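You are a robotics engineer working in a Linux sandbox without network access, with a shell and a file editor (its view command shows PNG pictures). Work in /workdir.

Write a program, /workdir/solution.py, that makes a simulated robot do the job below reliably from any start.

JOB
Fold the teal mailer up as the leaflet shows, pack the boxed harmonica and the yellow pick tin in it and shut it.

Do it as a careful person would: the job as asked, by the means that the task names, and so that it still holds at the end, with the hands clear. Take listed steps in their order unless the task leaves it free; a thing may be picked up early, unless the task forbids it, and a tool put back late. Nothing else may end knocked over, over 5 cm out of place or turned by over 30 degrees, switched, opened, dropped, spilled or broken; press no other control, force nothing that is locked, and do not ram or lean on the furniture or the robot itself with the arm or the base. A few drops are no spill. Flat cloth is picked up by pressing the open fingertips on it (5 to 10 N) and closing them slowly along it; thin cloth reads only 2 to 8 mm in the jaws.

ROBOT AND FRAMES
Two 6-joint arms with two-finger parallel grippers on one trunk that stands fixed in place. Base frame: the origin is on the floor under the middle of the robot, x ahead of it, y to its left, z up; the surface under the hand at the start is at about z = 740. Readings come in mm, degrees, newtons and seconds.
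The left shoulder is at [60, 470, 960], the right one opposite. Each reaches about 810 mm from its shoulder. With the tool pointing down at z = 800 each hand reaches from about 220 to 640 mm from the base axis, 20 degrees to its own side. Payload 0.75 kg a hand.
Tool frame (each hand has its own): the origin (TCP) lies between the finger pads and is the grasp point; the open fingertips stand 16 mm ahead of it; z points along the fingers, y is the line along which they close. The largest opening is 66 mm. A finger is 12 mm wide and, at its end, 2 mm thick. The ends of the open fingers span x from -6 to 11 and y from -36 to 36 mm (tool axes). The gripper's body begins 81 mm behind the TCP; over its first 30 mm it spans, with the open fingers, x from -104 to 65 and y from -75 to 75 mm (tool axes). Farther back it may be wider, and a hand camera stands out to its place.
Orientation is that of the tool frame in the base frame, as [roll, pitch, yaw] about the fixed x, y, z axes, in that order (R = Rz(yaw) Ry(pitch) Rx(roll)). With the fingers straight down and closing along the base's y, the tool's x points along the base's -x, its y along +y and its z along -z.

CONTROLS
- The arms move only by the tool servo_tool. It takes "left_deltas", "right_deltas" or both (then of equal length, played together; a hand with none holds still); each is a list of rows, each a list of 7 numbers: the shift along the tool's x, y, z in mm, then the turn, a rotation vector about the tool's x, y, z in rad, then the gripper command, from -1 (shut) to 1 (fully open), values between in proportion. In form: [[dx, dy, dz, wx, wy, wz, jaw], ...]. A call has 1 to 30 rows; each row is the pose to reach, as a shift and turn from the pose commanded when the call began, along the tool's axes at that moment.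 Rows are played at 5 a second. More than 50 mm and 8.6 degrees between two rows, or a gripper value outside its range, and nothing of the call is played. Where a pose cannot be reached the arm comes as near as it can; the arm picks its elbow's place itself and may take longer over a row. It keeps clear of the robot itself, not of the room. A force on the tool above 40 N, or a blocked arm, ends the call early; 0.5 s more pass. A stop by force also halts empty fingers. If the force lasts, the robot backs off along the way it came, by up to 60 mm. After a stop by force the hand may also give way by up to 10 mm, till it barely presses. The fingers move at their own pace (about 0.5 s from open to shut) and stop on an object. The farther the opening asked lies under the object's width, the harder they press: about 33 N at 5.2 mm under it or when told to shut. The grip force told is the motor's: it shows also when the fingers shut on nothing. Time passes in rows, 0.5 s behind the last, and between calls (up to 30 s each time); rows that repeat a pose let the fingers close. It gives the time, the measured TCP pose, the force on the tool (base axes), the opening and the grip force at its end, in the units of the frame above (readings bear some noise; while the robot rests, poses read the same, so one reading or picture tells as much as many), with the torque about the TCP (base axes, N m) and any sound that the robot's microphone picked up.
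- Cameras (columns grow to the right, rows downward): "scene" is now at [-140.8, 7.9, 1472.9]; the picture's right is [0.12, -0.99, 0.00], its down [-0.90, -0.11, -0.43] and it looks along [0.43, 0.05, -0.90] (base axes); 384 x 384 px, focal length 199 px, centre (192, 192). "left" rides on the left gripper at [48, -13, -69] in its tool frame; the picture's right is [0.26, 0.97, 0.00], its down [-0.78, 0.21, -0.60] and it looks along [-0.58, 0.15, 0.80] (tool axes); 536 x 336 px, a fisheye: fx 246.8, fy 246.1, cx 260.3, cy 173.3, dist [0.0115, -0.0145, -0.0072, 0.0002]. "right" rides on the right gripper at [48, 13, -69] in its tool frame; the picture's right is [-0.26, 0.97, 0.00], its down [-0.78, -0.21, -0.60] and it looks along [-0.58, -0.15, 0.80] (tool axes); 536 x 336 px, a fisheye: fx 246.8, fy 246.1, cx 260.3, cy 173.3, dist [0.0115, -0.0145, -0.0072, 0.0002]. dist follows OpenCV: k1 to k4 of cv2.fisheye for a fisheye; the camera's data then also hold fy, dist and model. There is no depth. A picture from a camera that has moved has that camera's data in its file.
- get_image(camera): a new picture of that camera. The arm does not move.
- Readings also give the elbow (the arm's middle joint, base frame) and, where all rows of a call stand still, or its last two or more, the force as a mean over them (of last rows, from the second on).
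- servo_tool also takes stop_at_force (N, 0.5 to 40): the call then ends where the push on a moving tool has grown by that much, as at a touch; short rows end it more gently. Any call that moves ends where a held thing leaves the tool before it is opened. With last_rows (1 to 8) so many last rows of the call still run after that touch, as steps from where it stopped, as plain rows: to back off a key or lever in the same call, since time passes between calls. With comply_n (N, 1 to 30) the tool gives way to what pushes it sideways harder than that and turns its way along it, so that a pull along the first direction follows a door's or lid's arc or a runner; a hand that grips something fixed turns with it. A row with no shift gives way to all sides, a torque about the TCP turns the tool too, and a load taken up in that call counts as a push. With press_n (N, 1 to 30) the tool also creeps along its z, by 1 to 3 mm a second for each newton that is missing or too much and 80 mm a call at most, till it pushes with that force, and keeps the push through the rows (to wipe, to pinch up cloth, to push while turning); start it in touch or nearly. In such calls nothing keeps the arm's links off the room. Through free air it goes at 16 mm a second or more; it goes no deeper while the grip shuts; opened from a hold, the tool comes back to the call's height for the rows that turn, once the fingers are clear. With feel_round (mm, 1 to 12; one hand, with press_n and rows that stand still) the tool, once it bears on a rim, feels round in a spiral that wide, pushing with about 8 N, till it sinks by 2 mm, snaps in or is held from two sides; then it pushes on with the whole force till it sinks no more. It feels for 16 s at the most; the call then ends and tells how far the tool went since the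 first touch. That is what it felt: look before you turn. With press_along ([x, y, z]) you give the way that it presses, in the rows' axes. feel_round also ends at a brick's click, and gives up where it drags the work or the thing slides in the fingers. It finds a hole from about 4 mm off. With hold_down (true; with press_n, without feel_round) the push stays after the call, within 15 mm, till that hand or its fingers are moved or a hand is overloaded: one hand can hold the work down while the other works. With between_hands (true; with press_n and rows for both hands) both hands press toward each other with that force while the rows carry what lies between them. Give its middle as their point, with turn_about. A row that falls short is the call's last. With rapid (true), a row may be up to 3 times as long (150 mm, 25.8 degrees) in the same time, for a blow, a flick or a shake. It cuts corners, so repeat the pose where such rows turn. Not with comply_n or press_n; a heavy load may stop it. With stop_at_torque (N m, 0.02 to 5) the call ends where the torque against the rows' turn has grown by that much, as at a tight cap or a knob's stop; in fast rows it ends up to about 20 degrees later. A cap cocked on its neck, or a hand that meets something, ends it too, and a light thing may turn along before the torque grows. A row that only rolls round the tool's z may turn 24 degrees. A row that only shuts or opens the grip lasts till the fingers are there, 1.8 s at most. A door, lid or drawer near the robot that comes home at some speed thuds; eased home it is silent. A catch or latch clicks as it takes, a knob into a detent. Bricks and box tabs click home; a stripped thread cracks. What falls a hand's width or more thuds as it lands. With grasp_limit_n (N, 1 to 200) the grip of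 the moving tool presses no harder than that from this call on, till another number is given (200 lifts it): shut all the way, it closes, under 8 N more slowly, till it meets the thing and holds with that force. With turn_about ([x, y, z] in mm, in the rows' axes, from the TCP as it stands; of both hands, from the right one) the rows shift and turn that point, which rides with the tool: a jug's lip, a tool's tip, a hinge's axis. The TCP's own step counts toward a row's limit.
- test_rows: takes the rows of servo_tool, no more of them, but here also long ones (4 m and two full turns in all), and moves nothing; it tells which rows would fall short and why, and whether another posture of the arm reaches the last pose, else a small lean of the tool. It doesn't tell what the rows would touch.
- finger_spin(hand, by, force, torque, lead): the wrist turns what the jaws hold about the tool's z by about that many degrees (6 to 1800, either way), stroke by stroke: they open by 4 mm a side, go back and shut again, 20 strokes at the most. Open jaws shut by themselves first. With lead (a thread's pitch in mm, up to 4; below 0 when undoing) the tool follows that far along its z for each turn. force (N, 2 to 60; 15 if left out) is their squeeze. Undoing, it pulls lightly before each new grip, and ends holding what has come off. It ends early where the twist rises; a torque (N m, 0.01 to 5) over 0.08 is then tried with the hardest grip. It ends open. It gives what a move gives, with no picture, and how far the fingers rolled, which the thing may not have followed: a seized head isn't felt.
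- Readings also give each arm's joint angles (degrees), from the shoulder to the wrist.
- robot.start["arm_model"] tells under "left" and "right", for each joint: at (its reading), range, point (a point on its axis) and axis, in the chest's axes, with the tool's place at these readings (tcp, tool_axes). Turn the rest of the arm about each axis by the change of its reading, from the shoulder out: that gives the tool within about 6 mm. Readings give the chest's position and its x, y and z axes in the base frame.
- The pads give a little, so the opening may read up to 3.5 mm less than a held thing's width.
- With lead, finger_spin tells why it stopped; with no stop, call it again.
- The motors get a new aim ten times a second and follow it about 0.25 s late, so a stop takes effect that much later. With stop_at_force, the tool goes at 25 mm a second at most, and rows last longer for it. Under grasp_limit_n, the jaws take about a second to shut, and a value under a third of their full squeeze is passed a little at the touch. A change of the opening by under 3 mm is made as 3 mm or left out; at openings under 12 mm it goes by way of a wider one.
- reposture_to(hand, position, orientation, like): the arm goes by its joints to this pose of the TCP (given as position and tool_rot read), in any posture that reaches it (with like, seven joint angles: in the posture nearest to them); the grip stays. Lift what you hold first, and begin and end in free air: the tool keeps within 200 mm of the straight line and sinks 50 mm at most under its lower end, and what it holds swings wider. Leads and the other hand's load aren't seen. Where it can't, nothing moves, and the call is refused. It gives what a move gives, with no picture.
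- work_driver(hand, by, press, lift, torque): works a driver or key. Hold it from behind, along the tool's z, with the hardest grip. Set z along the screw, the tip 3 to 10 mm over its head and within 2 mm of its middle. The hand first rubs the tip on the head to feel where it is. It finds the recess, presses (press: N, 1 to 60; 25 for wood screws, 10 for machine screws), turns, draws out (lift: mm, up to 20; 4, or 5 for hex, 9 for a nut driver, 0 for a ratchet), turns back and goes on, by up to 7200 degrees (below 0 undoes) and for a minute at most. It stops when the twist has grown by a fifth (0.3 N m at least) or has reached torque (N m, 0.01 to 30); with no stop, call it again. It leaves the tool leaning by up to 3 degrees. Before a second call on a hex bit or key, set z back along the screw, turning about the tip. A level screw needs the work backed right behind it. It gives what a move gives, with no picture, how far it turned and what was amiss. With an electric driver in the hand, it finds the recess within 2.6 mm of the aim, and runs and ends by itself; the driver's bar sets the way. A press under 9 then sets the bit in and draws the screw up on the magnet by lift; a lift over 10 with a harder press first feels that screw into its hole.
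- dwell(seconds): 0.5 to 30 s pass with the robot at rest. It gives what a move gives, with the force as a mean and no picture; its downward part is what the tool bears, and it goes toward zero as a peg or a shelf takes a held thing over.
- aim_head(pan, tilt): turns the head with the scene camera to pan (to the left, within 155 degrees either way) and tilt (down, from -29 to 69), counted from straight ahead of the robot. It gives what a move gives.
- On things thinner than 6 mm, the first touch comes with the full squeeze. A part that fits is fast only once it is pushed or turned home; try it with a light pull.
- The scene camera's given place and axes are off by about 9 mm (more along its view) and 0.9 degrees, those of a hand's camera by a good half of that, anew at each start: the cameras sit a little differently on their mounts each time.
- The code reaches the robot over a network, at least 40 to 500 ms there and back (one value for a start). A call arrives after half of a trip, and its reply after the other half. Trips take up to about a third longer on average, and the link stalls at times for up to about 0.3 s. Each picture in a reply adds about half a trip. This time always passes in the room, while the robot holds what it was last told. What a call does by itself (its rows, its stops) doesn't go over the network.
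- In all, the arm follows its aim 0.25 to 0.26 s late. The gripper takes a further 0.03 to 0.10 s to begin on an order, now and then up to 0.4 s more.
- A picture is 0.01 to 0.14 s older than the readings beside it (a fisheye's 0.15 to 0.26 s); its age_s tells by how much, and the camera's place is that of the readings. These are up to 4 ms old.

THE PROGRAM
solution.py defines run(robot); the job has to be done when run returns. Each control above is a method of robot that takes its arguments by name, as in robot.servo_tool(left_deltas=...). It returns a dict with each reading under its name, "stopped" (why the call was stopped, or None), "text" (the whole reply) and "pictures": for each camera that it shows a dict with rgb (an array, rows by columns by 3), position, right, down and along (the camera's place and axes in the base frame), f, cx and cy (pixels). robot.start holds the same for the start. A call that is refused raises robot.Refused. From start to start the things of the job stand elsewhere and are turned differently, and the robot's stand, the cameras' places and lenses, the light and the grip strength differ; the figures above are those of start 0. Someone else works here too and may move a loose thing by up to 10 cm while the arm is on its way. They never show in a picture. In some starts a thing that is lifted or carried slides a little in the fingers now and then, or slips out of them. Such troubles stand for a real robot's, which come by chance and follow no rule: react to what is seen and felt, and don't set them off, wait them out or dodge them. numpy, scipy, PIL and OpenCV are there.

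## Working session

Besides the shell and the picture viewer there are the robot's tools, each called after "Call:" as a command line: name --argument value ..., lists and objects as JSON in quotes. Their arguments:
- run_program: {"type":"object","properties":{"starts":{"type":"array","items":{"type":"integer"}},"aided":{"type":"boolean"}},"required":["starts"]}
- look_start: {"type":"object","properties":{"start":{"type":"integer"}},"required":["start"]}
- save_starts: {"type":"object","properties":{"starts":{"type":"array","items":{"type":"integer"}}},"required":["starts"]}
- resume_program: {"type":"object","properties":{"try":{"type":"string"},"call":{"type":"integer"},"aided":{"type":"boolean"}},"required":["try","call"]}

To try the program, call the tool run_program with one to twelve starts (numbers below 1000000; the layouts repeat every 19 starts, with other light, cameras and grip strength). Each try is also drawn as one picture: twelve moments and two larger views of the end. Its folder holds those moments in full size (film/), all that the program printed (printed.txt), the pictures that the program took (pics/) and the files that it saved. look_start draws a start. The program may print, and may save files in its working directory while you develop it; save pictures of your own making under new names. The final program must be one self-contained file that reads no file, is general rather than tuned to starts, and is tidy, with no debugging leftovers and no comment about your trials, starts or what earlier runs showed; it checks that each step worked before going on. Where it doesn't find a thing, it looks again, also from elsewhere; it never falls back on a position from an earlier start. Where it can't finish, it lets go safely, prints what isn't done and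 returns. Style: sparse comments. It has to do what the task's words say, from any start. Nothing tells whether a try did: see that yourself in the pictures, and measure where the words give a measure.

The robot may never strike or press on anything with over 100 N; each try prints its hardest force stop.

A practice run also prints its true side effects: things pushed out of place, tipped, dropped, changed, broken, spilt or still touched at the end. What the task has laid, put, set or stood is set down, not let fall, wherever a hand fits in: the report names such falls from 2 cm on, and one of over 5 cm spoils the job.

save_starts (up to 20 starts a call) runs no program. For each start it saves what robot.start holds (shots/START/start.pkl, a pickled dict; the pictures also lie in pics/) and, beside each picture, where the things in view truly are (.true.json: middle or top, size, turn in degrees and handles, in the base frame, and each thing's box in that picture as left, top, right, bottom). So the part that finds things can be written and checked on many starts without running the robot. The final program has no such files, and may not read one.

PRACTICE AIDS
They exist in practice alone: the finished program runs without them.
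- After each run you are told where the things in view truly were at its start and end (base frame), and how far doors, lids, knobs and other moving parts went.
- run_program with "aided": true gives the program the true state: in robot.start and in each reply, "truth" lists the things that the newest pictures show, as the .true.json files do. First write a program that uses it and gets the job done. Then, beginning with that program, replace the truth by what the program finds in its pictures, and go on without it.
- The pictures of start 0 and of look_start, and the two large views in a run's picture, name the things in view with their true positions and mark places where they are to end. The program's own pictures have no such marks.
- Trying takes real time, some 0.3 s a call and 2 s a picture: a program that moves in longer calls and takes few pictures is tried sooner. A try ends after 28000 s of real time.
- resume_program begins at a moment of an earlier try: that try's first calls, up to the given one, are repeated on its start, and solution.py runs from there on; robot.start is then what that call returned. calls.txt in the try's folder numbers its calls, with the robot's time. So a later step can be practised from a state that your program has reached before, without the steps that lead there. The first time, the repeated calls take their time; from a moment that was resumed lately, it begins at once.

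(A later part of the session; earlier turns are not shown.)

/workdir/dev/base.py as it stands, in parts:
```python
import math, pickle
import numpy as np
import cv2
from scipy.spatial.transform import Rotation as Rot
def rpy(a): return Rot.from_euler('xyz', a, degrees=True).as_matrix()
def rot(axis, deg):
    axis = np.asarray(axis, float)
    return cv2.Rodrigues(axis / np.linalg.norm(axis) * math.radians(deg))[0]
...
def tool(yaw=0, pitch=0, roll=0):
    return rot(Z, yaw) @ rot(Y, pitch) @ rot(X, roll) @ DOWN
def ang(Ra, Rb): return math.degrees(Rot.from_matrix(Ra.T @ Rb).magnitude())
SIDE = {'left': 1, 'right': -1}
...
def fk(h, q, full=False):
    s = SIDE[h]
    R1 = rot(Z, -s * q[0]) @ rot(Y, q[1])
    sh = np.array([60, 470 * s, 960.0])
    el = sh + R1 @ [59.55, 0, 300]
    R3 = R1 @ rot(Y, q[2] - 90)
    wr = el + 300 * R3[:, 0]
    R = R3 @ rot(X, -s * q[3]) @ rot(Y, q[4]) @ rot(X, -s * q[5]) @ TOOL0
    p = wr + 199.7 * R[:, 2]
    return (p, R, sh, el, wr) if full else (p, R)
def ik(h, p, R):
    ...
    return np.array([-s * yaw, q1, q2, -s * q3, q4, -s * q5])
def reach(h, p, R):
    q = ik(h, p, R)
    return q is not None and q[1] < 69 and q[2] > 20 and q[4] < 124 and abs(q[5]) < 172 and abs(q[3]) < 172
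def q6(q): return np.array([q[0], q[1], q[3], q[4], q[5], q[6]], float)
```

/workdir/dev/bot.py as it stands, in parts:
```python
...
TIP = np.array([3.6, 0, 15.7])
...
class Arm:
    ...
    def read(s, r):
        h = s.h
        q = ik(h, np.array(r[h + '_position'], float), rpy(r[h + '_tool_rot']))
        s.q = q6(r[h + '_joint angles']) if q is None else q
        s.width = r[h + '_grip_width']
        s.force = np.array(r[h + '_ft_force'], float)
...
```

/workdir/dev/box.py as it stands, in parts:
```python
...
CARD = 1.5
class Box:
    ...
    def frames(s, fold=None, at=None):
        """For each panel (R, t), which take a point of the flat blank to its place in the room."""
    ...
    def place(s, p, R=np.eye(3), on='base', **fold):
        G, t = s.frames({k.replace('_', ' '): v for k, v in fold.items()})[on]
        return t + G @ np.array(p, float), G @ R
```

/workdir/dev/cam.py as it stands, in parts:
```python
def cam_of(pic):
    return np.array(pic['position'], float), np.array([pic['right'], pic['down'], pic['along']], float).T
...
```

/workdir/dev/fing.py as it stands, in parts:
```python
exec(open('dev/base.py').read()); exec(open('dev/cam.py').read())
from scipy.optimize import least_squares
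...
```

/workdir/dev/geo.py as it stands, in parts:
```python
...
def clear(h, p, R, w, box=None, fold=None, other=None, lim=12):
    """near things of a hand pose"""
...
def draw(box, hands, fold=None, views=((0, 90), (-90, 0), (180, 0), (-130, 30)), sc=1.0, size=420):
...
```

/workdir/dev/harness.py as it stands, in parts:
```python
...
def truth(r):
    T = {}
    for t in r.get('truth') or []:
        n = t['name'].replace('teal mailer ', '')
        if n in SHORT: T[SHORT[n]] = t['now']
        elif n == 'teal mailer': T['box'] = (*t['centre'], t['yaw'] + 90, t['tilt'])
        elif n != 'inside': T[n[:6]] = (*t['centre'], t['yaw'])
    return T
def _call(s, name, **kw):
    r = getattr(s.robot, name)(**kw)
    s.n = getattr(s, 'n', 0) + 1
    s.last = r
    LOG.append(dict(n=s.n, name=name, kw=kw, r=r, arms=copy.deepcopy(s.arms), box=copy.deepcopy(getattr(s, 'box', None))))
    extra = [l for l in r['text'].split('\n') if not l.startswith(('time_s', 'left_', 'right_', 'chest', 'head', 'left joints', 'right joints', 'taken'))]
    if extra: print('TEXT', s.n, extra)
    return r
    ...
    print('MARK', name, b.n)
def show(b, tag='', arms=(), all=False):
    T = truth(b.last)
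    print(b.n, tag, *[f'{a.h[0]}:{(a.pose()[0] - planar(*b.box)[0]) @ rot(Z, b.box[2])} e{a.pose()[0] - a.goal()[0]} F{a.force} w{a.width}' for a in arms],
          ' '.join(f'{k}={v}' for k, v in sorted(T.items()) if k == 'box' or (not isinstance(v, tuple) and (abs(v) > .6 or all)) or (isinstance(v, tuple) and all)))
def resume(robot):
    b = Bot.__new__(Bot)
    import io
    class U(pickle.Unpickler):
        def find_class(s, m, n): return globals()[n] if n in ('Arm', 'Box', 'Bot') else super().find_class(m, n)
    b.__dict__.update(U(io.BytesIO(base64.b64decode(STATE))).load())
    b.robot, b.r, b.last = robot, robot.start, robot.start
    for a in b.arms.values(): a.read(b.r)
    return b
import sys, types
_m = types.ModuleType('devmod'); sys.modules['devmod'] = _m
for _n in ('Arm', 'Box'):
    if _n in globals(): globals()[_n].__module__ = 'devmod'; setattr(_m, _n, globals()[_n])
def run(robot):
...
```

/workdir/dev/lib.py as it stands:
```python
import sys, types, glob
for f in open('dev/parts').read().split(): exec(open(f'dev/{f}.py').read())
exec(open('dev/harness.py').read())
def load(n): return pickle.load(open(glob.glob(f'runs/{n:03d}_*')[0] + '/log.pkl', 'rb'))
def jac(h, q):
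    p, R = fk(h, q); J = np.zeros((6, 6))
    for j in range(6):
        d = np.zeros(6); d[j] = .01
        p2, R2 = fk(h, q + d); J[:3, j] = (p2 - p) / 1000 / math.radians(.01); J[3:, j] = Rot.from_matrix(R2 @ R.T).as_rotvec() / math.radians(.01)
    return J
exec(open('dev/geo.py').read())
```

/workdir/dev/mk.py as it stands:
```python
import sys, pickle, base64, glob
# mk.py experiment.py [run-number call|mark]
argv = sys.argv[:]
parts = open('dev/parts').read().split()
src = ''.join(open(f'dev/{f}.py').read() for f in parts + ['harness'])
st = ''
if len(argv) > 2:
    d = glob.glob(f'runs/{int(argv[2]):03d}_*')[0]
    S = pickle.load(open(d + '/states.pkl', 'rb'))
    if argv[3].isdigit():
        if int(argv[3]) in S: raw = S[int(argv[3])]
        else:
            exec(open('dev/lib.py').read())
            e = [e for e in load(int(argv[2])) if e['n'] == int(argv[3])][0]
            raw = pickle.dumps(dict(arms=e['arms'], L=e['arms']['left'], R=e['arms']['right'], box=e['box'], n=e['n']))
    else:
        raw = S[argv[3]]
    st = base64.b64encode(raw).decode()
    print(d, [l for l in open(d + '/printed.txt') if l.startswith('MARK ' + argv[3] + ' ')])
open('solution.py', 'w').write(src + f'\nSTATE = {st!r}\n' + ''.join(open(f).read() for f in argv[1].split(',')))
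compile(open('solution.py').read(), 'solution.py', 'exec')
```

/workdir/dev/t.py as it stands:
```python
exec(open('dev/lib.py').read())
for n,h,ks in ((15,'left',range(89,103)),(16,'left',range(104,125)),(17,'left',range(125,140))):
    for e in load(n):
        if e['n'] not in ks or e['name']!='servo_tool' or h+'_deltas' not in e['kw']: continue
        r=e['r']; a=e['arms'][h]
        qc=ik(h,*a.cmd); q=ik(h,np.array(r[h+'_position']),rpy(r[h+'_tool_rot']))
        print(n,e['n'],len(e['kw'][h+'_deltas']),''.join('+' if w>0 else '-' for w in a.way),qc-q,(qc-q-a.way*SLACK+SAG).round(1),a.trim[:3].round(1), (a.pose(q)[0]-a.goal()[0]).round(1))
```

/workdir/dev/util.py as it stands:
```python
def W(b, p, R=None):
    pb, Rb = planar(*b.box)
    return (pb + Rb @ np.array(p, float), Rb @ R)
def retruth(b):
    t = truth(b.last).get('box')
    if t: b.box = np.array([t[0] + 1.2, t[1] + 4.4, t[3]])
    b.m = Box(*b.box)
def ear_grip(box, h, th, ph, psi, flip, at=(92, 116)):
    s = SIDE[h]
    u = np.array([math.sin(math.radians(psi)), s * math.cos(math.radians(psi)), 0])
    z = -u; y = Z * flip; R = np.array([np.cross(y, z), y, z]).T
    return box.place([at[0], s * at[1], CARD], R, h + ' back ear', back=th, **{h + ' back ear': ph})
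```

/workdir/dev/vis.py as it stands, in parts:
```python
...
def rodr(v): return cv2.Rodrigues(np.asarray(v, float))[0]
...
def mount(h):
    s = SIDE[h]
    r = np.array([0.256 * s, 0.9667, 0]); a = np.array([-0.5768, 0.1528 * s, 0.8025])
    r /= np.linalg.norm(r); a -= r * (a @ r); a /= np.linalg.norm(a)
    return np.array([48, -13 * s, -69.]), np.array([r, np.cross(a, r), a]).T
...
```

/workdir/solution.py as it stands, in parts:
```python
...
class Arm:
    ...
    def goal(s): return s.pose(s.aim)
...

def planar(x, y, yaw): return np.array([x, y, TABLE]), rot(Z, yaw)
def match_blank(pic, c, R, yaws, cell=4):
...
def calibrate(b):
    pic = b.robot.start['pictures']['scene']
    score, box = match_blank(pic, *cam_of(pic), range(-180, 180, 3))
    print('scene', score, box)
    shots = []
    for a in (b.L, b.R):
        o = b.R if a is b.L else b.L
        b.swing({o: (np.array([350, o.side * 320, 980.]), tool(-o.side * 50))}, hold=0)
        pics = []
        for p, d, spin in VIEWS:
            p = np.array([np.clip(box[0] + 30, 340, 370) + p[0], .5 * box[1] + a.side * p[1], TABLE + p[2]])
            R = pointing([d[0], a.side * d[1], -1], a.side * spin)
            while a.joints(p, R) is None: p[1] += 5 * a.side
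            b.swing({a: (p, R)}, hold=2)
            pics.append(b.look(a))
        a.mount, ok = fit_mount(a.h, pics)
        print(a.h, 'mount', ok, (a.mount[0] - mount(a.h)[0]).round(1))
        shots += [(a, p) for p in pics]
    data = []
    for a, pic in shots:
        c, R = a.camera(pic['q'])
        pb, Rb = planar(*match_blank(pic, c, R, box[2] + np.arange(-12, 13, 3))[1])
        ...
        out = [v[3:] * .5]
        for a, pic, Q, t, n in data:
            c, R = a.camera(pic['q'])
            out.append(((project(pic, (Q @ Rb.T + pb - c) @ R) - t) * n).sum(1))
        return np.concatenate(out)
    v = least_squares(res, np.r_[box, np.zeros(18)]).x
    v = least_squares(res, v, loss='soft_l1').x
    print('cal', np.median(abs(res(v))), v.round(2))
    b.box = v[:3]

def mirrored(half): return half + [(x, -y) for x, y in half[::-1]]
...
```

```bash
cd /workdir; cat > /tmp/a.py <<'E'
exec(open('dev/lib.py').read()); exec(open('dev/util.py').read())
for cx,yaw in ((300,0),(300,30),(300,-30)):
  bx = Box(cx,0,yaw)
  for flip in (1,-1):
   for psi in (15,35):
    print('---',cx,yaw,flip,psi)
    for th,ph in ((0,50),(45,35),(90,0),(120,-20),(155,-35)):
        p,R = ear_grip(bx,'left',th,ph,psi,flip,at=(88,112))
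        q = ik('left',p-R@TIP,R)
        c = clear('left',p,R,3,bx,{'back':th,'left back ear':ph},lim=6) if yaw==0 else {}
        print(th,ph,q.round().astype(int), {k:v for k,v in c.items() if not(k[0]=='f' and 'back ear' in k) and k!='JOINT'})
E
python3 /tmp/a.py
```

```text
--- 300 0 1 15
0 50 [ 32  42  96  58  52 165] {}
45 35 [ 37  33 126 127  40  66] {}
90 0 [ 27  47 120 113  69  13] {'mount/table': -39}
120 -20 [ 27  44 115  97  62  -8] {'mount/table': -16}
155 -35 [ 35  34 123 106  42 -41] {}
--- 300 0 1 35
0 50 [ 29  55  73  49  79 174] {}
45 35 [ 34  33 112  74  38 115] {}
90 0 [ 31  35 121 103  46  29] {}
120 -20 [ 35  32 123 105  39  -5] {}
155 -35 [ 47  28 132 153  30 -74] {}
--- 300 0 -1 15
0 50 [ 31  43  94  57  53 -14] {}
45 35 [  36   33  125  125   39 -112] {}
90 0 [  27   46  120  113   69 -167] {'cam/table': -4, 'cam/left inner': -6}
120 -20 [ 28  42 116  98  62 173] {'cam/table': 5}
155 -35 [ 36  33 125 107  42 138] {}
--- 300 0 -1 35
0 50 [29 56 71 49 79 -5] {}
45 35 [ 34  33 110  73  39 -64] {}
90 0 [  32   34  120  102   45 -149] {}
120 -20 [ 36  31 123 105  38 175] {}
155 -35 [ 48  28 132 155  30 105] {}
--- 300 30 1 15
0 50 [ 39  28 129 108  29 141] {}
45 35 [  62   29  141 -161   45   41] {}
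90 0 [ 53  46 143 173  85  -1] {}
120 -20 [ 46  39 143 157  68 -31] {}
155 -35 [ 59  28 141 179  42 -69] {}
--- 300 30 1 35
0 50 [ 30  36 117  80  51 159] {}
45 35 [ 49  23 136 149  23  75] {}
90 0 [ 54  29 143 173  47   1] {}
120 -20 [  58   26  142 -179   38  -38] {}
155 -35 [  73   27  135 -127   36 -105] {}
--- 300 30 -1 15
0 50 [ 38  28 128 106  30 -38] {}
45 35 [  61   28  141 -162   44 -139] {}
90 0 [ 53  45 144 173  83 179] {}
120 -20 [ 48  37 143 158  67 149] {}
155 -35 [  60   28  141 -179   41  110] {}
--- 300 30 -1 35
0 50 [ 29  37 116  79  51 -21] {}
45 35 [  48   22  135  146   22 -103] {}
90 0 [  54   28  143  173   45 -179] {}
120 -20 [  59   25  141 -177   37  142] {}
155 -35 [  74   27  134 -125   35   73] {}
--- 300 -30 1 15
0 50 [ 35  68  40  40  88 172] {}
45 35 [31 47 91 74 55 97] {}
90 0 [26 62 75 77 82 43] {}
120 -20 [28 62 68 65 84 18] {}
155 -35 [ 31  48  87  62  64 -18] {}
--- 300 -30 1 35Traceback (most recent call last):
  File "/tmp/a.py", line 11, in <module>
    print(th,ph,q.round().astype(int), {k:v for k,v in c.items() if not(k[0]=='f' and 'back ear' in k) and k!='JOINT'})
                ^^^^^^^
AttributeError: 'NoneType' object has no attribute 'round'
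```

```bash
cd /workdir; mkdir -p dev/old; cp dev/*.py dev/old/; rm dev/e[0-9]*.py dev/cal.py dev/cal2.py dev/fing*.py dev/fr.py dev/rect*.py dev/t.py dev/util.py
python3 - <<'E'
s = open('dev/old/bot.py').read()
cal = s[s.index('def planar'):]
open('dev/cal.py','w').write('\n' + cal)
E
cat > dev/bot.py <<'E'

TABLE = 740.0
TIP = np.array([3.6, 0, 15.7])
SLACK = np.array([.32, .45, .42, .14, .11, .22])
STIFF = np.array([1.3, 3.5, 4.4, .75, 2.0, .2])
LOW, HIGH = np.array([-170, -100, 22, -171, 4, -172]), np.array([170, 68, 176, 171, 123, 172])
OPEN, SHUT = 66.0, 0.0
class Trouble(Exception): pass

class Pose(namedtuple('Pose', 'p R gap push', defaults=(OPEN, np.zeros(3)))):
    """The point between the fingertips, the tool's axes, the opening and the force put on the work."""
    def but(s, **kw): return s._replace(**kw)
    def moved(s, d): return s._replace(p=s.p + d)
    def back(s, d): return s.moved(-d * s.R[:, 2])

class Arm:
    def __init__(s, h, r):
        s.h, s.side = h, SIDE[h]
        s.off, s.shift = np.zeros(6), np.zeros(3)
        p, R = np.array(r[h + '_position'], float), rpy(r[h + '_tool_rot'])
        c, C = cam_of(r['pictures'][h])
        s.told = ((c - p) @ R, R.T @ C)
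        s.mount = mount(h)
        s.read(r)
        s.aim, s.way = s.q, np.zeros(6)
        s.wish = s.q + s.give(s.q, np.zeros(3))
        s.cmd = [fk(h, s.wish)[0], rpy(90 * np.round(np.array(r[h + '_tool_rot']) / 90))]
        s.goal = Pose(*s.pose())
    def read(s, r):
        h = s.h
        q = ik(h, np.array(r[h + '_position'], float), rpy(r[h + '_tool_rot']))
        s.q = q6(r[h + '_joint angles']) if q is None else q
        s.width = r[h + '_grip_width']
        s.force = np.array(r[h + '_ft_force'], float)
    def pose(s, q=None):
        p, R = fk(s.h, (s.q if q is None else q) + s.off)
        return p + s.shift + R @ TIP, R
    def error(s): return s.pose()[0] - s.goal.p
    def joints(s, w):
        q = ik(s.h, w.p - w.R @ TIP - s.shift, w.R)
        if q is None: return None
        q = q - s.off
        return q if ((LOW < q) & (q < HIGH)).all() else None
    def give(s, q, push):
        """How far the soft joints yield to the arm's weight and to a push on the work."""
        def work(q):
            p, R, elbow, wrist = fk(s.h, q, True)
            return 3 * p[2] + 4.5 * wrist[2] + 4 * elbow[2] + push @ (p + R @ TIP)
        return (np.array([work(q + .01 * e) for e in np.eye(6)]) - work(q)) / math.radians(10) / STIFF
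    def lead(s, q, w):
        """The command that brings the joints to q against their give and friction."""
        s.aim, s.goal = q, w
        wish = q + s.give(q, w.push)
        moves = abs(wish - s.wish) > .03
        s.way = np.where(moves, np.sign(wish - s.wish), s.way)
        s.wish = np.where(moves, wish, s.wish)
        return *fk(s.h, wish + s.way * SLACK), w.gap
    def learn(s, gain): s.cmd[0] = s.cmd[0] + gain * np.clip(s.error(), -5, 5)
    def camera(s, q=None):
        p, R = s.pose(q)
        return p + R @ (s.mount[0] - TIP), R @ s.mount[1]

class Bot:
    def __init__(s, robot):
        s.robot = robot
        s.arms = {h: Arm(h, robot.start) for h in SIDE}
        s.L, s.R = s.arms['left'], s.arms['right']
    def other(s, a): return s.R if a is s.L else s.L
    def call(s, name, **kw):
        return getattr(s.robot, name)(**kw)
    def play(s, paths, **kw):
        """paths: for each arm, rows of joint angles and the pose that they stand for."""
        for i in range(0, len(next(iter(paths.values()))), 30):
            args = {}
            for a, path in paths.items():
                p0, R0 = a.cmd
                rows = [a.lead(q, w) for q, w in path[i:i + 30]]
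                args[a.h + '_deltas'] = [np.r_[(p - p0) @ R0, rotvec(R0.T @ R), gap / 33 - 1].tolist() for p, R, gap in rows]
                a.cmd = list(rows[-1][:2])
            r = s.call('servo_tool', **args, **kw)
            for a in s.arms.values(): a.read(r)
            if r['stopped']:
                for a in paths:
                    a.cmd, a.aim, a.goal = list(fk(a.h, a.q)), a.q, Pose(*a.pose(), a.goal.gap)
                raise Trouble(r['stopped'])
    def swing(s, targets, hold=1):
        """Moves through free air, joint by joint."""
        T = {a: a.joints(w) for a, w in targets.items()}
        if any(q is None for q in T.values()): raise Trouble('a pose is out of reach')
        for n in range(1, 200):
            paths = {a: [(q, Pose(*a.pose(q), targets[a].gap)) for q in np.linspace(a.aim, end, n + 1)] for a, end in T.items()}
            if all(np.linalg.norm(u.p - v.p) < 34 and ang(u.R, v.R) < 6.8 for P in paths.values() for (_, u), (_, v) in zip(P, P[1:])): break
        s.play({a: path[1:] + path[-1:] * hold for a, path in paths.items()})
        if hold:
            for a in T: a.learn(.3)
    def follow(s, routes, step=25, turn=5, hold=0, **kw):
        """routes: for each arm, an equal number of poses to pass on straight lines."""
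        at = {a: a.goal for a in routes}
        paths = {a: [] for a in routes}
        for legs in zip(*routes.values()):
            n = math.ceil(max(max(np.linalg.norm(w.p - at[a].p) / step, ang(at[a].R, w.R) / turn, np.linalg.norm(w.push - at[a].push) / 4, 1) for a, w in zip(routes, legs)) - 1e-6)
            for a, w in zip(routes, legs):
                u, at[a] = at[a], w
                for t in np.arange(1, n + 1) / n:
                    v = Pose(u.p + t * (w.p - u.p), u.R @ rodr(t * rotvec(u.R.T @ w.R)), u.gap + t * (w.gap - u.gap), u.push + t * (w.push - u.push))
                    q = a.joints(v)
                    if q is None: raise Trouble(f'the {a.h} hand cannot reach {v.p.round()}')
                    paths[a].append((q, v))
        s.play({a: path + path[-1:] * hold for a, path in paths.items()}, **kw)
    def go(s, a, *route, **kw): s.follow({a: route}, **kw)
    def settle(s, a, tol=1.6):
        for _ in range(3):
            if np.linalg.norm(a.error()) < tol: break
            a.learn(.7)
            s.play({a: [(a.aim, a.goal)]})
    def look(s, a):
        pic = s.call('get_image', camera=a.h)['pictures'][a.h]
        c, R = cam_of(pic)
        R = R @ a.told[1].T
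        q = ik(a.h, c - R @ a.told[0], Rot.from_matrix(R).as_matrix())
        pic['q'] = a.q if q is None else q
        return pic
E
python3 - <<'E'
import re
s = open('dev/base.py').read()
s = s.replace("import math, pickle\n", "import math, pickle\nfrom collections import namedtuple\n")
s = s.replace("return (p, R, sh, el, wr) if full", "return (p, R, el, wr) if full")
s = s.replace("def ang(Ra, Rb): return math.degrees(Rot.from_matrix(Ra.T @ Rb).magnitude())", "def rotvec(R): return Rot.from_matrix(R).as_rotvec()\ndef ang(Ra, Rb): return math.degrees(np.linalg.norm(rotvec(Ra.T @ Rb)))\ndef sin(deg): return math.sin(math.radians(deg))\ndef cos(deg): return math.cos(math.radians(deg))")
s = s[:s.index('def reach(')] + s[s.index('def q6('):]
open('dev/base.py','w').write(s)
s = open('dev/cal.py').read()
s = s.replace("b.swing({o: (np.array([350, o.side * 320, 980.]), tool(-o.side * 50))}, hold=0)", "b.swing({o: Pose(np.array([350, o.side * 320, 980.]), tool(-o.side * 50))}, hold=0)")
s = s.replace("while a.joints(p, R) is None", "while a.joints(Pose(p, R)) is None").replace("b.swing({a: (p, R)}, hold=2)", "b.swing({a: Pose(p, R)}, hold=2)")
s = s.replace("    b.box = v[:3]\n", "    b.box = Box(*v[:3])\n    for a in b.arms.values(): a.goal = Pose(*a.pose(a.aim))\n")
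open('dev/cal.py','w').write(s)
E
echo "base cam vis bot box cal steps" > dev/parts
cat > dev/steps.py <<'E'

MIRROR = np.diag([1., -1, 1])
def sided(a, p, R):
    """A point and axes given for the left hand, mirrored for the right one."""
    return (np.array(p, float), R) if a.side > 0 else (MIRROR @ p, MIRROR @ R @ MIRROR)
def lean(out=0, ahead=0, spin=0):
    """The left tool's axes: spun about its length, its top leant toward the lid and then to its own side."""
    return rot(X, -out) @ rot(Y, ahead) @ tool(spin)
def at(b, a, p, R, gap=SHUT, finger=0, push=(0, 0, 0)):
    """The hand's pose for a place in the box's frame; finger picks one fingertip in place of the middle."""
    p, R = sided(a, np.array(p, float) - R[:, 1] * finger * gap / 2, R)
    G, t = b.box.frames()['base']
    return Pose(t + G @ p, G @ R, gap, G @ sided(a, push, R)[0])
def parked(a): return Pose(np.array([330, a.side * 290, 950.]), sided(a, np.zeros(3), lean(10, 0, -60))[1])

def hold(b, a, p, R, gap=OPEN, force=9, high=60):
    w = at(b, a, [*p, 4], R, gap)
    b.swing({a: w.back(high)}, hold=0)
    b.go(a, w.back(10), hold=1); b.settle(a, 2.5)
    b.go(a, w, w.but(push=-force * Z), step=4)
def let_go(b, a, high=60):
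    w = a.goal.but(push=0 * Z)
    b.go(a, w, w.back(8), w.back(high), step=15)

def drag(b, goal):
    """Slides the blank to its goal under both hands."""
    start = b.box.at.copy()
    def route(a, spot):
        poses = []
        for b.box.at in np.linspace(start, goal, 9): poses.append(at(b, a, [*spot, 3], lean(25, 0, -90)))
        b.box.at = start
        return poses
    routes = {}
    for a in b.arms.values():
        routes[a] = next(r for r in (route(a, s) for s in ((0, 120), (35, 120), (85, 105), (175, 105), (175, 60)))
                         if all(w.p[0] > 255 and a.joints(w) is not None and a.joints(w.back(60)) is not None for w in r))
    b.swing({a: r[0].back(60) for a, r in routes.items()})
    b.follow({a: [r[0].back(8), r[0], r[0].but(push=-4 * Z)] for a, r in routes.items()}, step=12)
    b.follow({a: [w.but(push=-4 * Z) for w in r] for a, r in routes.items()}, step=8, turn=3)
    b.follow({a: [r[-1], r[-1].back(10), r[-1].back(70)] for a, r in routes.items()})
    b.box.at = np.array(goal, float)

def arc(hinge, r, deg):
    """A point that swings up about a hinge along x."""
    return np.array([0, hinge + r * cos(deg), CARD + r * sin(deg)])

def raise_back(b):
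    a, o = b.L, b.R
    hold(b, o, (70, 50), lean(20, 0, -90))
    def grip(wall, ear, gap=SHUT, finger=0):
        z = -np.array([sin(32), cos(32), 0])
        p, R = b.box.place([88, 110, CARD], np.array([np.cross(Z, z), Z, z]).T, 'left back ear', back=wall, left_back_ear=ear)
        return Pose(p - R[:, 1] * finger * (gap / 2 - CARD), R, gap)
    R = b.box.frames()['base'][0].T @ grip(0, 50).R
    tip = lambda y, z: at(b, a, [88, y, z + 2], R, OPEN, -1)
    b.swing({a: tip(150, 45)})
    b.go(a, tip(142, 6), hold=1); b.settle(a); show(b, 'ear', [a, o])
    b.go(a, tip(140, -1), tip(125, -1), step=3); show(b, 'in', [a])
    b.go(a, *[tip(*arc(84.8, 37, t)[1:]) for t in range(5, 46, 5)], step=3); show(b, 'lift', [a])
    b.go(a, grip(0, 50, OPEN, -1), step=4)
    b.go(a, grip(0, 50, 8, -1), step=4); show(b, 'closing', [a])
    b.go(a, grip(0, 50), hold=3); show(b, 'grip', [a])
    let_go(b, o); b.swing({o: parked(o)})
    mark(b, 'gripped')
    path = lambda wall: grip(wall, np.interp(wall, [0, 45, 90, 120, 155], [50, 35, 0, -20, -35]))
    b.go(a, *map(path, range(10, 91, 10)), turn=3); show(b, '90', [a])
    start = b.box.at.copy()
    b.box.at = np.array([345, 0, 0.])
    b.go(a, path(90), step=10); show(b, 'dragged', [a])
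    for wall in (105, 120, 135, 150, 160):
        b.go(a, path(wall), turn=3, hold=1); show(b, wall, [a])
    b.call('dwell', seconds=6)
    b.go(a, *map(path, range(150, 89, -10)), turn=3, hold=1); show(b, 'back', [a])
    b.go(a, grip(90, 10), hold=1)
    b.go(a, grip(90, 10, 30), hold=2); show(b, 'open', [a])
    b.go(a, grip(90, 10, 30).back(60)); show(b, 'away', [a])
E
python3 - <<'E'
s = open('/workdir/dev/harness.py').read()
a, c = s.index('def show('), s.index('def resume(')
s = s[:a] + '''def show(b, tag='', arms=(), all=False):
    T = truth(b.last)
    G, t = b.box.frames()['base']
    if 'box' in T: T['box'] = tuple((np.array(T['box']) + [*getattr(b, 'gauge', (0, 0)), -741, 0, 0]).round(1).tolist())
    print(b.n, tag, *[f'{a.h[0]}:{((a.pose()[0] - t) @ G).round().astype(int)} e{(a.error() @ G).round(1)} w{a.width}' for a in arms],
          ' '.join(f'{k}={v}' for k, v in sorted(T.items()) if k == 'box' or (not isinstance(v, tuple) and (abs(v) > 1.5 or all)) or (isinstance(v, tuple) and all)))
def cheat(b):
    T = truth(b.last)
    if 'box' in T:
        if not hasattr(b, 'gauge'): b.gauge = b.box.at[:2] - T['box'][:2]
        b.box.at = np.array([*(T['box'][:2] + b.gauge), T['box'][3]])
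    for k, v in T.items():
        if k in LONG: b.box.fold[LONG[k]] = v
LONG = {'F': 'front', 'B': 'back', 'lid': 'lid', 'tuck': 'tuck'}
for _s in SIDE:
    for _n, _k in (('front ear', 'fe'), ('back ear', 'be'), ('outer', 'o'), ('top', 't'), ('inner', 'i'), ('wing', 'w')): LONG[_s[0].upper() + _k] = f'{_s} {_n}'
''' + s[c:]
s = s.replace("if n in ('Arm', 'Box', 'Bot')", "if n in ('Arm', 'Box', 'Bot', 'Pose')").replace("for _n in ('Arm', 'Box'):", "for _n in ('Arm', 'Box', 'Pose'):")
s = s.replace("a.read(b.r)", "a.read(b.last)").replace("b.robot, b.r, b.last = robot, robot.start, robot.start", "b.robot, b.last = robot, robot.start")
s = s.replace("LOG.append(dict(n=s.n, name=name, kw=kw, r=r, arms=copy.deepcopy(s.arms), box=copy.deepcopy(getattr(s, 'box', None))))",
 "LOG.append(dict(n=s.n, name=name, kw=kw, r=r, state=copy.deepcopy({k: v for k, v in s.__dict__.items() if k not in ('robot', 'last')})))")
open('/workdir/dev/harness.py','w').write(s)
s = open('/workdir/dev/mk.py').read()
s = s.replace("pickle.dumps(dict(arms=e['arms'], L=e['arms']['left'], R=e['arms']['right'], box=e['box'], n=e['n']))", "pickle.dumps(e['state'])")
open('/workdir/dev/mk.py','w').write(s)
E
cat > dev/dry.py <<'E'
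# dry.py 'code' : runs steps without the robot and reports what comes near
exec(open('dev/lib.py').read())
class Fake: start = pickle.load(open('shots/4/start.pkl', 'rb'))
b = Bot(Fake); b.n = 0; b.box = Box(345, 0, 0); b.last = {}
ROWS = []; LIM = 8; FING = False
def play(s, paths, **kw):
    s.n += 1; near = {}; lo, hi = np.full(6, 999.), np.full(6, -999.)
    n = len(next(iter(paths.values())))
    for i in range(n):
        for a, path in paths.items():
            q, w = path[i]
            if abs(q - a.aim).max() > 25: near['JUMP'] = round(abs(q - a.aim).max())
            a.aim = a.q = q; a.goal = w; a.width = max(w.gap, 3); lo, hi = np.minimum(lo, q), np.maximum(hi, q)
        if i % 3 and i != n - 1: continue
        for a in paths:
            o = s.other(a).goal
            for k, v in clear(a.h, *a.goal[:3], s.box, None, o[:3], lim=LIM).items():
                if k == 'JOINT': near[k] = v
                elif FING or k[0] != 'f' or '/o' in k or 'plate' in k: near[a.h[0] + ':' + k] = min(v, near.get(a.h[0] + ':' + k, 99))
    ROWS.append((copy.deepcopy(s.box), [a.goal[:3] for a in s.arms.values()]))
    import inspect
    fr = [f for f in inspect.stack()[1:] if f.function not in ('swing', 'follow', 'go', 'settle')][0]
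    if near: print(s.n, fr.function, ''.join(a.h[0] for a in paths), n, near)
Bot.play = play
Bot.call = lambda s, name, **kw: {}
Bot.look = lambda s, a: None
def show(b, tag='', *a, **k): print('  --', b.n, tag)
def mark(b, n): pass
def cheat(b): pass
def pic(*ns, **kw): cv2.imwrite('v/d.png', np.vstack([draw(ROWS[n - 1][0], ROWS[n - 1][1], **kw) for n in ns]))
for a in b.arms.values(): a.goal = parked(a); a.aim = a.q = a.joints(a.goal)
exec(sys.argv[1])
E
python3 dev/dry.py "
b.box=Box(334,8,9); drag(b,(275,0,8)); raise_back(b)"
```

```text
8 raise_back l 42 {'JOINT': (28, 36, 101, 55, 66, 170)}
9 raise_back l 3 {'JOINT': (29, 42, 99, 57, 64, 166)}
  -- 9 ear
10 raise_back l 8 {'JOINT': (31, 44, 96, 58, 63, 168)}
  -- 10 inTraceback (most recent call last):
  File "/workdir/dev/dry.py", line 32, in <module>
    exec(sys.argv[1])
    ~~~~^^^^^^^^^^^^^
  File "<string>", line 2, in <module>
  File "<string>", line 59, in raise_back
  File "<string>", line 110, in go
  File "<string>", line 107, in follow
Trouble: the left hand cannot reach [350.  99. 788.]
```

```bash
cd /workdir; python3 - <<'E'
s = open('dev/steps.py').read()
s = s.replace("""    b.go(a, *map(path, range(10, 91, 10)), turn=3); show(b, '90', [a])
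    start = b.box.at.copy()
    b.box.at = np.array([345, 0, 0.])
    b.go(a, path(90), step=10); show(b, 'dragged', [a])
""", """    start, route = b.box.at.copy(), []
    for wall in range(10, 91, 10):
        b.box.at = start + (np.array([345, 0, 0]) - start) * np.clip((wall - 30) / 60, 0, 1)
        route.append(path(wall))
    b.go(a, *route, step=8, turn=3); show(b, '90', [a])
""")
open('dev/steps.py','w').write(s)
E
for c in 275 242; do python3 dev/dry.py "
b.box=Box(334,8,9); drag(b,($c,0,15)); raise_back(b); print(b.L.q)"; done
```

```text
8 raise_back l 41 {'JOINT': (28, 31, 111, 62, 60, 168)}
  -- 9 ear
  -- 10 in
11 raise_back l 19 {'JOINT': (32, 37, 104, 63, 58, 170)}
  -- 11 lift
12 raise_back l 4 {'JOINT': (33, 39, 102, 64, 58, 170)}
13 raise_back l 8 {'JOINT': (32, 39, 104, 65, 57, 168)}
  -- 13 closing
  -- 14 grip
17 raise_back l 41 {'l:mount/table': 4}
  -- 17 90
18 raise_back l 8 {'l:mount/table': 4}
  -- 18 105
  -- 19 120
  -- 20 135
  -- 21 150
  -- 22 160
23 raise_back l 32 {'l:mount/table': 4}
  -- 23 back
24 raise_back l 3 {'l:mount/table': 4}
25 raise_back l 3 {'l:mount/table': 4}
  -- 25 open
  -- 26 away
[ 23.66  29.16 126.85 106.87  47.52  27.31]
  -- 9 ear
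  -- 10 in
11 raise_back l 19 {'JOINT': (35, 34, 111, 67, 55, 167)}
  -- 11 lift
12 raise_back l 4 {'JOINT': (35, 36, 109, 68, 55, 167)}
13 raise_back l 8 {'JOINT': (35, 36, 109, 68, 55, 166)}
  -- 13 closing
  -- 14 grip
17 raise_back l 41 {'l:mount/table': 4}
  -- 17 90
18 raise_back l 8 {'l:mount/table': 4}
  -- 18 105
  -- 19 120
  -- 20 135
  -- 21 150
  -- 22 160
23 raise_back l 32 {'l:mount/table': 4}
  -- 23 back
24 raise_back l 3 {'l:mount/table': 4}
25 raise_back l 3 {'l:mount/table': 4}
  -- 25 open
  -- 26 away
[ 23.66  29.16 126.85 106.87  47.52  27.31]
```

```bash
cd /workdir; sed -i 's/z = -np.array(\[sin(32), cos(32), 0\])/z = -np.array([sin(35), cos(35), 0])/' dev/steps.py
python3 dev/dry.py "
b.box=Box(334,8,9); drag(b,(270,0,22)); raise_back(b); print(b.L.q)" | grep -v -- --
cat > dev/e1.py <<'E'
def main(b):
    calibrate(b); cheat(b); show(b, 'cal'); mark(b, 'cal')
    b.swing({a: parked(a) for a in b.arms.values()})
    drag(b, (270, 0, 22)); show(b, 'dragged', [b.L, b.R]); cheat(b); mark(b, 'dragged')
    raise_back(b)
E
python3 dev/mk.py dev/e1.py
```

```text
3 drag lr 17 {'JOINT': (58, 24, 129, 68, 4, -77), 'l:rail/plate': 1}
4 drag lr 5 {'JOINT': (58, 24, 129, 68, 4, -77), 'l:rail/plate': 1}
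11 raise_back l 19 {'JOINT': (32, 34, 111, 70, 55, 167)}
12 raise_back l 4 {'JOINT': (33, 36, 109, 71, 55, 167)}
13 raise_back l 8 {'JOINT': (33, 37, 110, 71, 55, 167)}
[ 24.81  27.28 126.17 103.53  43.77  32.05]
```

Call:
run_program --starts '[4]' --aided true

```text
start 4: the program ran to its end; ended at 155 s after 65 calls; force stops 0; side effects: none; picture: runs/019_start4/film.png
truly, at the start (base frame, mm): teal mailer middle [334.0, 8.0, 741.0], turned -81.0 degrees; boxed harmonica middle [427.0, 414.0, 750.0], turned -150.0 degrees; teal mailer inside top [338.0, 9.0, 743.0], turned -81.0 degrees; yellow pick tin middle [335.0, -280.0, 748.0], turned -90.0 degrees; teal mailer right front ear middle [269.0, -111.0, 741.0], turned to -0.0 degrees (shut 90.0, open 0.0); teal mailer left inner wall middle [306.0, 192.0, 741.0], turned to 0.0 degrees (shut 90.0, open 0.0); teal mailer left wall top middle [311.0, 160.0, 741.0], turned to 0.0 degrees (shut 90.0, open 0.0); teal mailer front wall middle [252.0, -4.0, 741.0], turned to 0.0 degrees (shut 90.0, open 0.0); teal mailer right outer wall middle [352.0, -109.0, 741.0], turned to -0.0 degrees (shut 90.0, open 0.0); teal mailer left back ear middle [399.0, 128.0, 741.0], turned to 0.0 degrees (shut 90.0, open 0.0); teal mailer left outer wall middle [316.0, 126.0, 741.0], turned to -0.0 degrees (shut 90.0, open 0.0); teal mailer right wall top middle [358.0, -143.0, 741.0], turned to 0.0 degrees (shut 90.0, open 0.0); teal mailer right inner wall middle [363.0, -176.0, 741.0], turned to 0.0 degrees (shut 90.0, open 0.0); teal mailer left lid wing middle [484.0, 132.0, 741.0], turned to 0.0 degrees (shut 90.0, open 0.0); teal mailer right back ear middle [432.0, -86.0, 741.0], turned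 to 0.0 degrees (shut 90.0, open 0.0); teal mailer left front ear middle [236.0, 103.0, 741.0], turned to -0.0 degrees (shut 90.0, open 0.0)
truly, at the end (base frame, mm): teal mailer middle [289.0, -1.0, 742.0], turned -74.0 degrees; boxed harmonica middle [427.0, 414.0, 750.0], turned -150.0 degrees; teal mailer inside top [292.0, 0.0, 743.0], turned -74.0 degrees; yellow pick tin middle [335.0, -280.0, 748.0], turned -90.0 degrees; teal mailer left lid wing middle [421.0, 141.0, 742.0], turned to 0.0 degrees (shut 90.0, open 0.0); teal mailer left back ear middle [338.0, 126.0, 742.0], turned to 0.1 degrees (shut 90.0, open 0.0); teal mailer left outer wall middle [256.0, 113.0, 742.0], turned to 0.0 degrees (shut 90.0, open 0.0); teal mailer lid middle [449.0, 45.0, 742.0], turned to -0.0 degrees (shut 90.0, open 0.0); teal mailer left inner wall middle [237.0, 178.0, 742.0], turned to -0.0 degrees (shut 90.0, open 0.0); teal mailer back wall middle [369.0, 22.0, 742.0], turned to 0.0 degrees (shut 90.0, open 0.0); teal mailer tuck flap middle [524.0, 67.0, 742.0], turned to 0.0 degrees (shut 90.0, open 0.0); teal mailer left front ear middle [179.0, 80.0, 742.0], turned to 0.0 degrees (shut 90.0, open 0.0); teal mailer right inner wall middle [340.0, -180.0, 742.0], turned to -0.0 degrees (shut 90.0, open 0.0); teal mailer right lid wing middle [476.0, -50.0, 742.0], turned to 0.0 degrees (shut 90.0, open 0.0); teal mailer right back ear middle [398.0, -82.0, 742.0], turned to 0.0 degrees (shut 90.0, open 0.0); teal mailer right wall top middle [331.0, -148.0, 742.0], turned to 0.1 degrees (shut 90.0, open 0.0)
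truly, parts that move: teal mailer right front ear turns from 90 (shut) to 0 (open) degrees: -0 at the start, -0 to -0 on the way, 0 at the end; teal mailer left inner wall turns from 90 (shut) to 0 (open) degrees: 0 at the start, 0 to 0 on the way, -0 at the end; teal mailer left wall top turns from 90 (shut) to 0 (open) degrees: 0 at the start, 0 to 0 on the way, 0 at the end; teal mailer front wall turns from 90 (shut) to 0 (open) degrees: 0 at the start, 0 to 0 on the way, 0 at the end; teal mailer right outer wall turns from 90 (shut) to 0 (open) degrees: -0 at the start, -0 to -0 on the way, 0 at the end; teal mailer left back ear turns from 90 (shut) to 0 (open) degrees: 0 at the start, 0 to 0.1 on the way, 0.1 at the end; teal mailer left outer wall turns from 90 (shut) to 0 (open) degrees: -0 at the start, -0 to -0 on the way, 0 at the end; teal mailer right wall top turns from 90 (shut) to 0 (open) degrees: 0 at the start, 0 to 0.1 on the way, 0.1 at the end
scene 0.82322997 [320.  20.   9.]
left mount 1.0 [ 1.3 -0.2  2.2]
right mount 1.0 [0.1 0.1 1.7]
left 252 0.24
left 199 0.24
left 128 0.24
left 176 0.25
left 222 0.26
left 243 0.25
left 157 0.23
right 264 0.24
right 226 0.25
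right 144 0.25
right 185 0.24
right 217 0.26
right 250 0.25
right 166 0.24
cal 0.31069330291205116 [334.77  12.72   9.05   1.17   0.22  -0.32  -4.91   0.91   1.37  -0.1    0.1   -0.19  -0.61   0.29  -0.98   2.04   0.68  -5.65   0.1   -0.1   -1.99]
30 cal box=(334.8, 12.7, 0.0, 9.0, 0.0)
MARK cal 30
35 dragged l:[ 86 135  64] e[ 0.6 -0.  -2.3] w0.0 r:[   1 -151   64] e[ 1.3 -1.1 -2. ] w0.0 box=(286.8, 4.7, 1.0, 18.0, 0.0)
MARK dragged 35
45 ear l:[ 89 117  30] e[ 0.6 -0.2  0.4] w66.1 r:[ 69 -52   5] e[-0.8 -1.5  1.1] w65.5 box=(286.8, 4.7, 0.0, 18.0, 0.0)
46 in l:[ 93 107  26] e[5.5 7.5 4. ] w66.1 box=(286.8, 3.7, 0.0, 17.0, 0.0)
47 lift l:[83 86 47] e[-4.5 -0.  -3.8] w66.1 box=(288.8, 2.7, 0.0, 16.0, 0.0)
49 closing l:[88 97 23] e[-0.  -1.8  0.4] w8.4 box=(288.8, 2.7, 0.0, 16.0, 0.0)
50 grip l:[ 87 100  20] e[-0.9 -1.4 -0.3] w0.0 box=(288.8, 2.7, 0.0, 16.0, 0.0)
MARK gripped 52
54 90 l:[ 53 109  36] e[-0.2 -0.8 -0.3] w0.0 box=(289.8, 3.7, 1.0, 16.0, 0.0)
55 105 l:[ 49 110  32] e[-0.1  0.5 -4.1] w0.0 box=(289.8, 3.7, 1.0, 16.0, 0.0)
56 120 l:[ 44 108  31] e[-0.  -0.4 -5.1] w0.0 box=(289.8, 3.7, 1.0, 16.0, 0.0)
57 135 l:[ 37 108  30] e[-0.4  0.4 -3.8] w0.0 box=(289.8, 3.7, 1.0, 16.0, 0.0)
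58 150 l:[ 30 106  27] e[-0.9 -0.  -3.9] w0.0 box=(289.8, 3.7, 1.0, 16.0, 0.0)
59 160 l:[ 26 105  27] e[ 0.2 -0.5 -0.3] w0.0 box=(289.8, 3.7, 1.0, 16.0, 0.0)
62 back l:[ 54 109  36] e[ 0.3 -0.6 -0.3] w0.0 box=(289.8, 3.7, 1.0, 16.0, 0.0)
64 open l:[ 48 110  33] e[-0.8  0.4 -3.3] w30.0 box=(289.8, 3.7, 1.0, 16.0, 0.0)
65 away l:[ 42 158  67] e[ 1.3  0.2 -3.5] w30.0 box=(289.8, 3.7, 1.0, 16.0, 0.0)
```

```bash
cd /workdir; cat > /tmp/a.py <<'E'
exec(open('dev/lib.py').read())
Lg = load(19)
pq=None
for e in Lg:
    if e['n']>=43:
        a=e['state']['L']
        print(e['n'], e['name'][:5], len(e['kw'].get('left_deltas',[])), (a.q-a.aim), a.way, a.aim-pq if pq is not None else '', a.error())
        pq=a.aim
E
python3 /tmp/a.py
```

```text
43 servo 11 [  5.62  -4.69   4.54  -8.03 -11.24 -54.14] [-1.  1. -1.  1.  1.  1.]  [-19.07   2.76 -13.62]
44 servo 3 [-0.76 -6.97  2.28 -2.78  2.28  4.3 ] [ 1.  1. -1.  1. -1. -1.] [ 0.83  6.65 -2.25  2.76 -2.41 -4.26] [-1.92  7.09 40.8 ]
45 servo 1 [-0.23 -0.31  0.33  0.07  0.01 -0.28] [ 1.  1. -1.  1. -1. -1.] [0. 0. 0. 0. 0. 0.] [0.27 1.46 1.34]
46 servo 8 [-1.75 -2.44  3.41 -0.47  0.37 -1.7 ] [ 1.  1. -1.  1. -1.  1.] [ 1.68  2.37 -3.34  0.64 -0.43  1.48] [-4.6  16.22  7.43]
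47 servo 19 [-2.72  2.43  2.61  1.35 -0.67 -5.09] [ 1. -1. -1. -1.  1.  1.] [ 1.31 -3.16 -1.85 -1.78  1.47  5.62] [ -1.45  22.19 -24.67]
48 servo 4 [-0.33 -1.66  1.87 -0.78  0.66 -0.09] [ 1.  1. -1.  1. -1.  1.] [ 0.79  2.21 -1.97  0.61 -0.55  0.01] [-7.    6.97  6.05]
49 servo 8 [ 1.99 -0.89 -3.9  -1.13  0.91  5.41] [-1.  1.  1.  1. -1. -1.] [-2.04  0.97  3.71  1.16 -0.91 -5.51] [  8.1  -21.44  18.74]
50 servo 4 [ 0.37 -0.07 -0.55 -0.05 -0.01  0.84] [-1.  1.  1.  1. -1. -1.] [-0.18  0.1   0.3   0.09 -0.07 -0.47] [ 1.11 -3.57  2.  ]
51 servo 0 [ 0.24  0.05 -0.01  0.26 -0.22 -0.  ] [-1.  1.  1.  1. -1. -1.] [0. 0. 0. 0. 0. 0.] [-0.45 -1.63 -0.35]
52 servo 0 [ 0.2   0.04  0.14  0.39 -0.3  -0.15] [-1.  1.  1.  1. -1. -1.] [0. 0. 0. 0. 0. 0.] [-0.66 -1.26 -0.71]
53 servo 30 [ -3.89   8.19 -16.41 -41.72  19.75 106.04] [-1.  1. -1. -1.  1. -1.] [   4.05   -8.07   16.49   41.96  -20.   -106.06] [-31.73  10.45 -16.68]
54 servo 11 [ 4.75 -5.92 10.67 14.08 -7.68 20.72] [-1.  1. -1. -1.  1. -1.] [ -4.48   5.8  -10.46 -13.42   7.38 -21.2 ] [-28.93   6.16   0.22]
55 servo 8 [-0.75  1.11 -1.04 -0.04  1.83 17.77] [ 1. -1.  1.  1. -1. -1.] [  0.84  -1.     1.06   0.48  -1.76 -17.86] [ 4.51 -0.38 -0.22]
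56 servo 8 [-2.06  2.74 -1.75 -0.18  4.78 16.23] [ 1. -1.  1.  1. -1. -1.] [  2.06  -2.18   1.59   0.32  -4.91 -16.17] [ 4.99  1.59 -3.8 ]
57 servo 7 [ -3.51   3.41  -4.89 -11.68   6.75  23.55] [ 1. -1.  1.  1. -1. -1.] [  3.6   -2.59   4.62  12.22  -6.83 -23.7 ] [ 6.64  0.7  -3.23]
58 servo 7 [ -4.93   2.34  -4.75 -22.76   5.53  32.36] [ 1. -1.  1.  1. -1. -1.] [  4.83  -1.71   4.56  22.79  -5.3  -32.17] [ 6.2   1.76 -0.52]
59 servo 5 [ -3.56   0.04  -3.64 -22.91  -2.7   27.22] [ 1.  1.  1.  1.  1. -1.] [  3.64   0.54   3.5   23.14   2.75 -27.16] [ 3.56  0.49 -0.15]
60 dwell 0 [ 0.02  0.16 -0.08  0.14  0.2  -0.17] [ 1.  1.  1.  1.  1. -1.] [0. 0. 0. 0. 0. 0.] [ 0.24 -0.5  -0.34]
61 servo 30 [  14.9    -6.67   15.12   59.02  -15.69 -114.8 ] [-1.  1. -1. -1.  1.  1.] [-14.88   6.83 -15.19 -58.88  15.88 114.63] [-26.62  -5.02  -9.46]
62 servo 2 [ 0.19 -0.1   0.02 -0.03 -0.33 -2.46] [-1.  1. -1. -1.  1.  1.] [-0.09  0.1  -0.13 -0.07  0.17  2.42] [-0.46 -0.65 -0.1 ]
63 servo 3 [ -3.08   2.73  -7.14 -17.55   5.03   7.94] [ 1. -1.  1.  1. -1. -1.] [ 3.14 -2.62  6.93 17.39 -5.06 -7.96] [ 4.68 -0.27 -0.28]
64 servo 3 [ 0.08  0.6  -0.07  0.52  0.16 -0.6 ] [ 1. -1.  1.  1. -1. -1.] [0. 0. 0. 0. 0. 0.] [-0.79 -0.18 -3.66]
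65 servo 3 [ 6.61  9.35 -7.78  8.74 -2.37 -3.42] [-1. -1.  1. -1.  1.  1.] [-6.53 -8.89  7.96 -7.76  2.47  2.57] [  7.76 -47.96 -37.73]
```

```bash
cd /workdir; cat > /tmp/a.py <<'E'
exec(open('dev/lib.py').read())
Lg = load(19)
for h in 'LR':
  D=[]
  for e in Lg:
    a=e['state'][h]; a.read(e['r'])
    if a.h+'_deltas' in e['kw'] and not a.goal.push.any():
        D.append((e['n'], a.q-a.aim, a.way, a.give(a.q,0*Z), a.q, len(e['kw'][a.h+'_deltas'])))
  for d in D: print(h, d[0], d[5], d[1][:3], d[2][:3], d[3][1:3], d[4][:3].round())
E
python3 /tmp/a.py
```

```text
Traceback (most recent call last):
  File "/tmp/a.py", line 6, in <module>
    a=e['state'][h]; a.read(e['r'])
                     ~~~~~~^^^^^^^^
  File "<string>", line 31, in read
KeyError: 'left_position'
```

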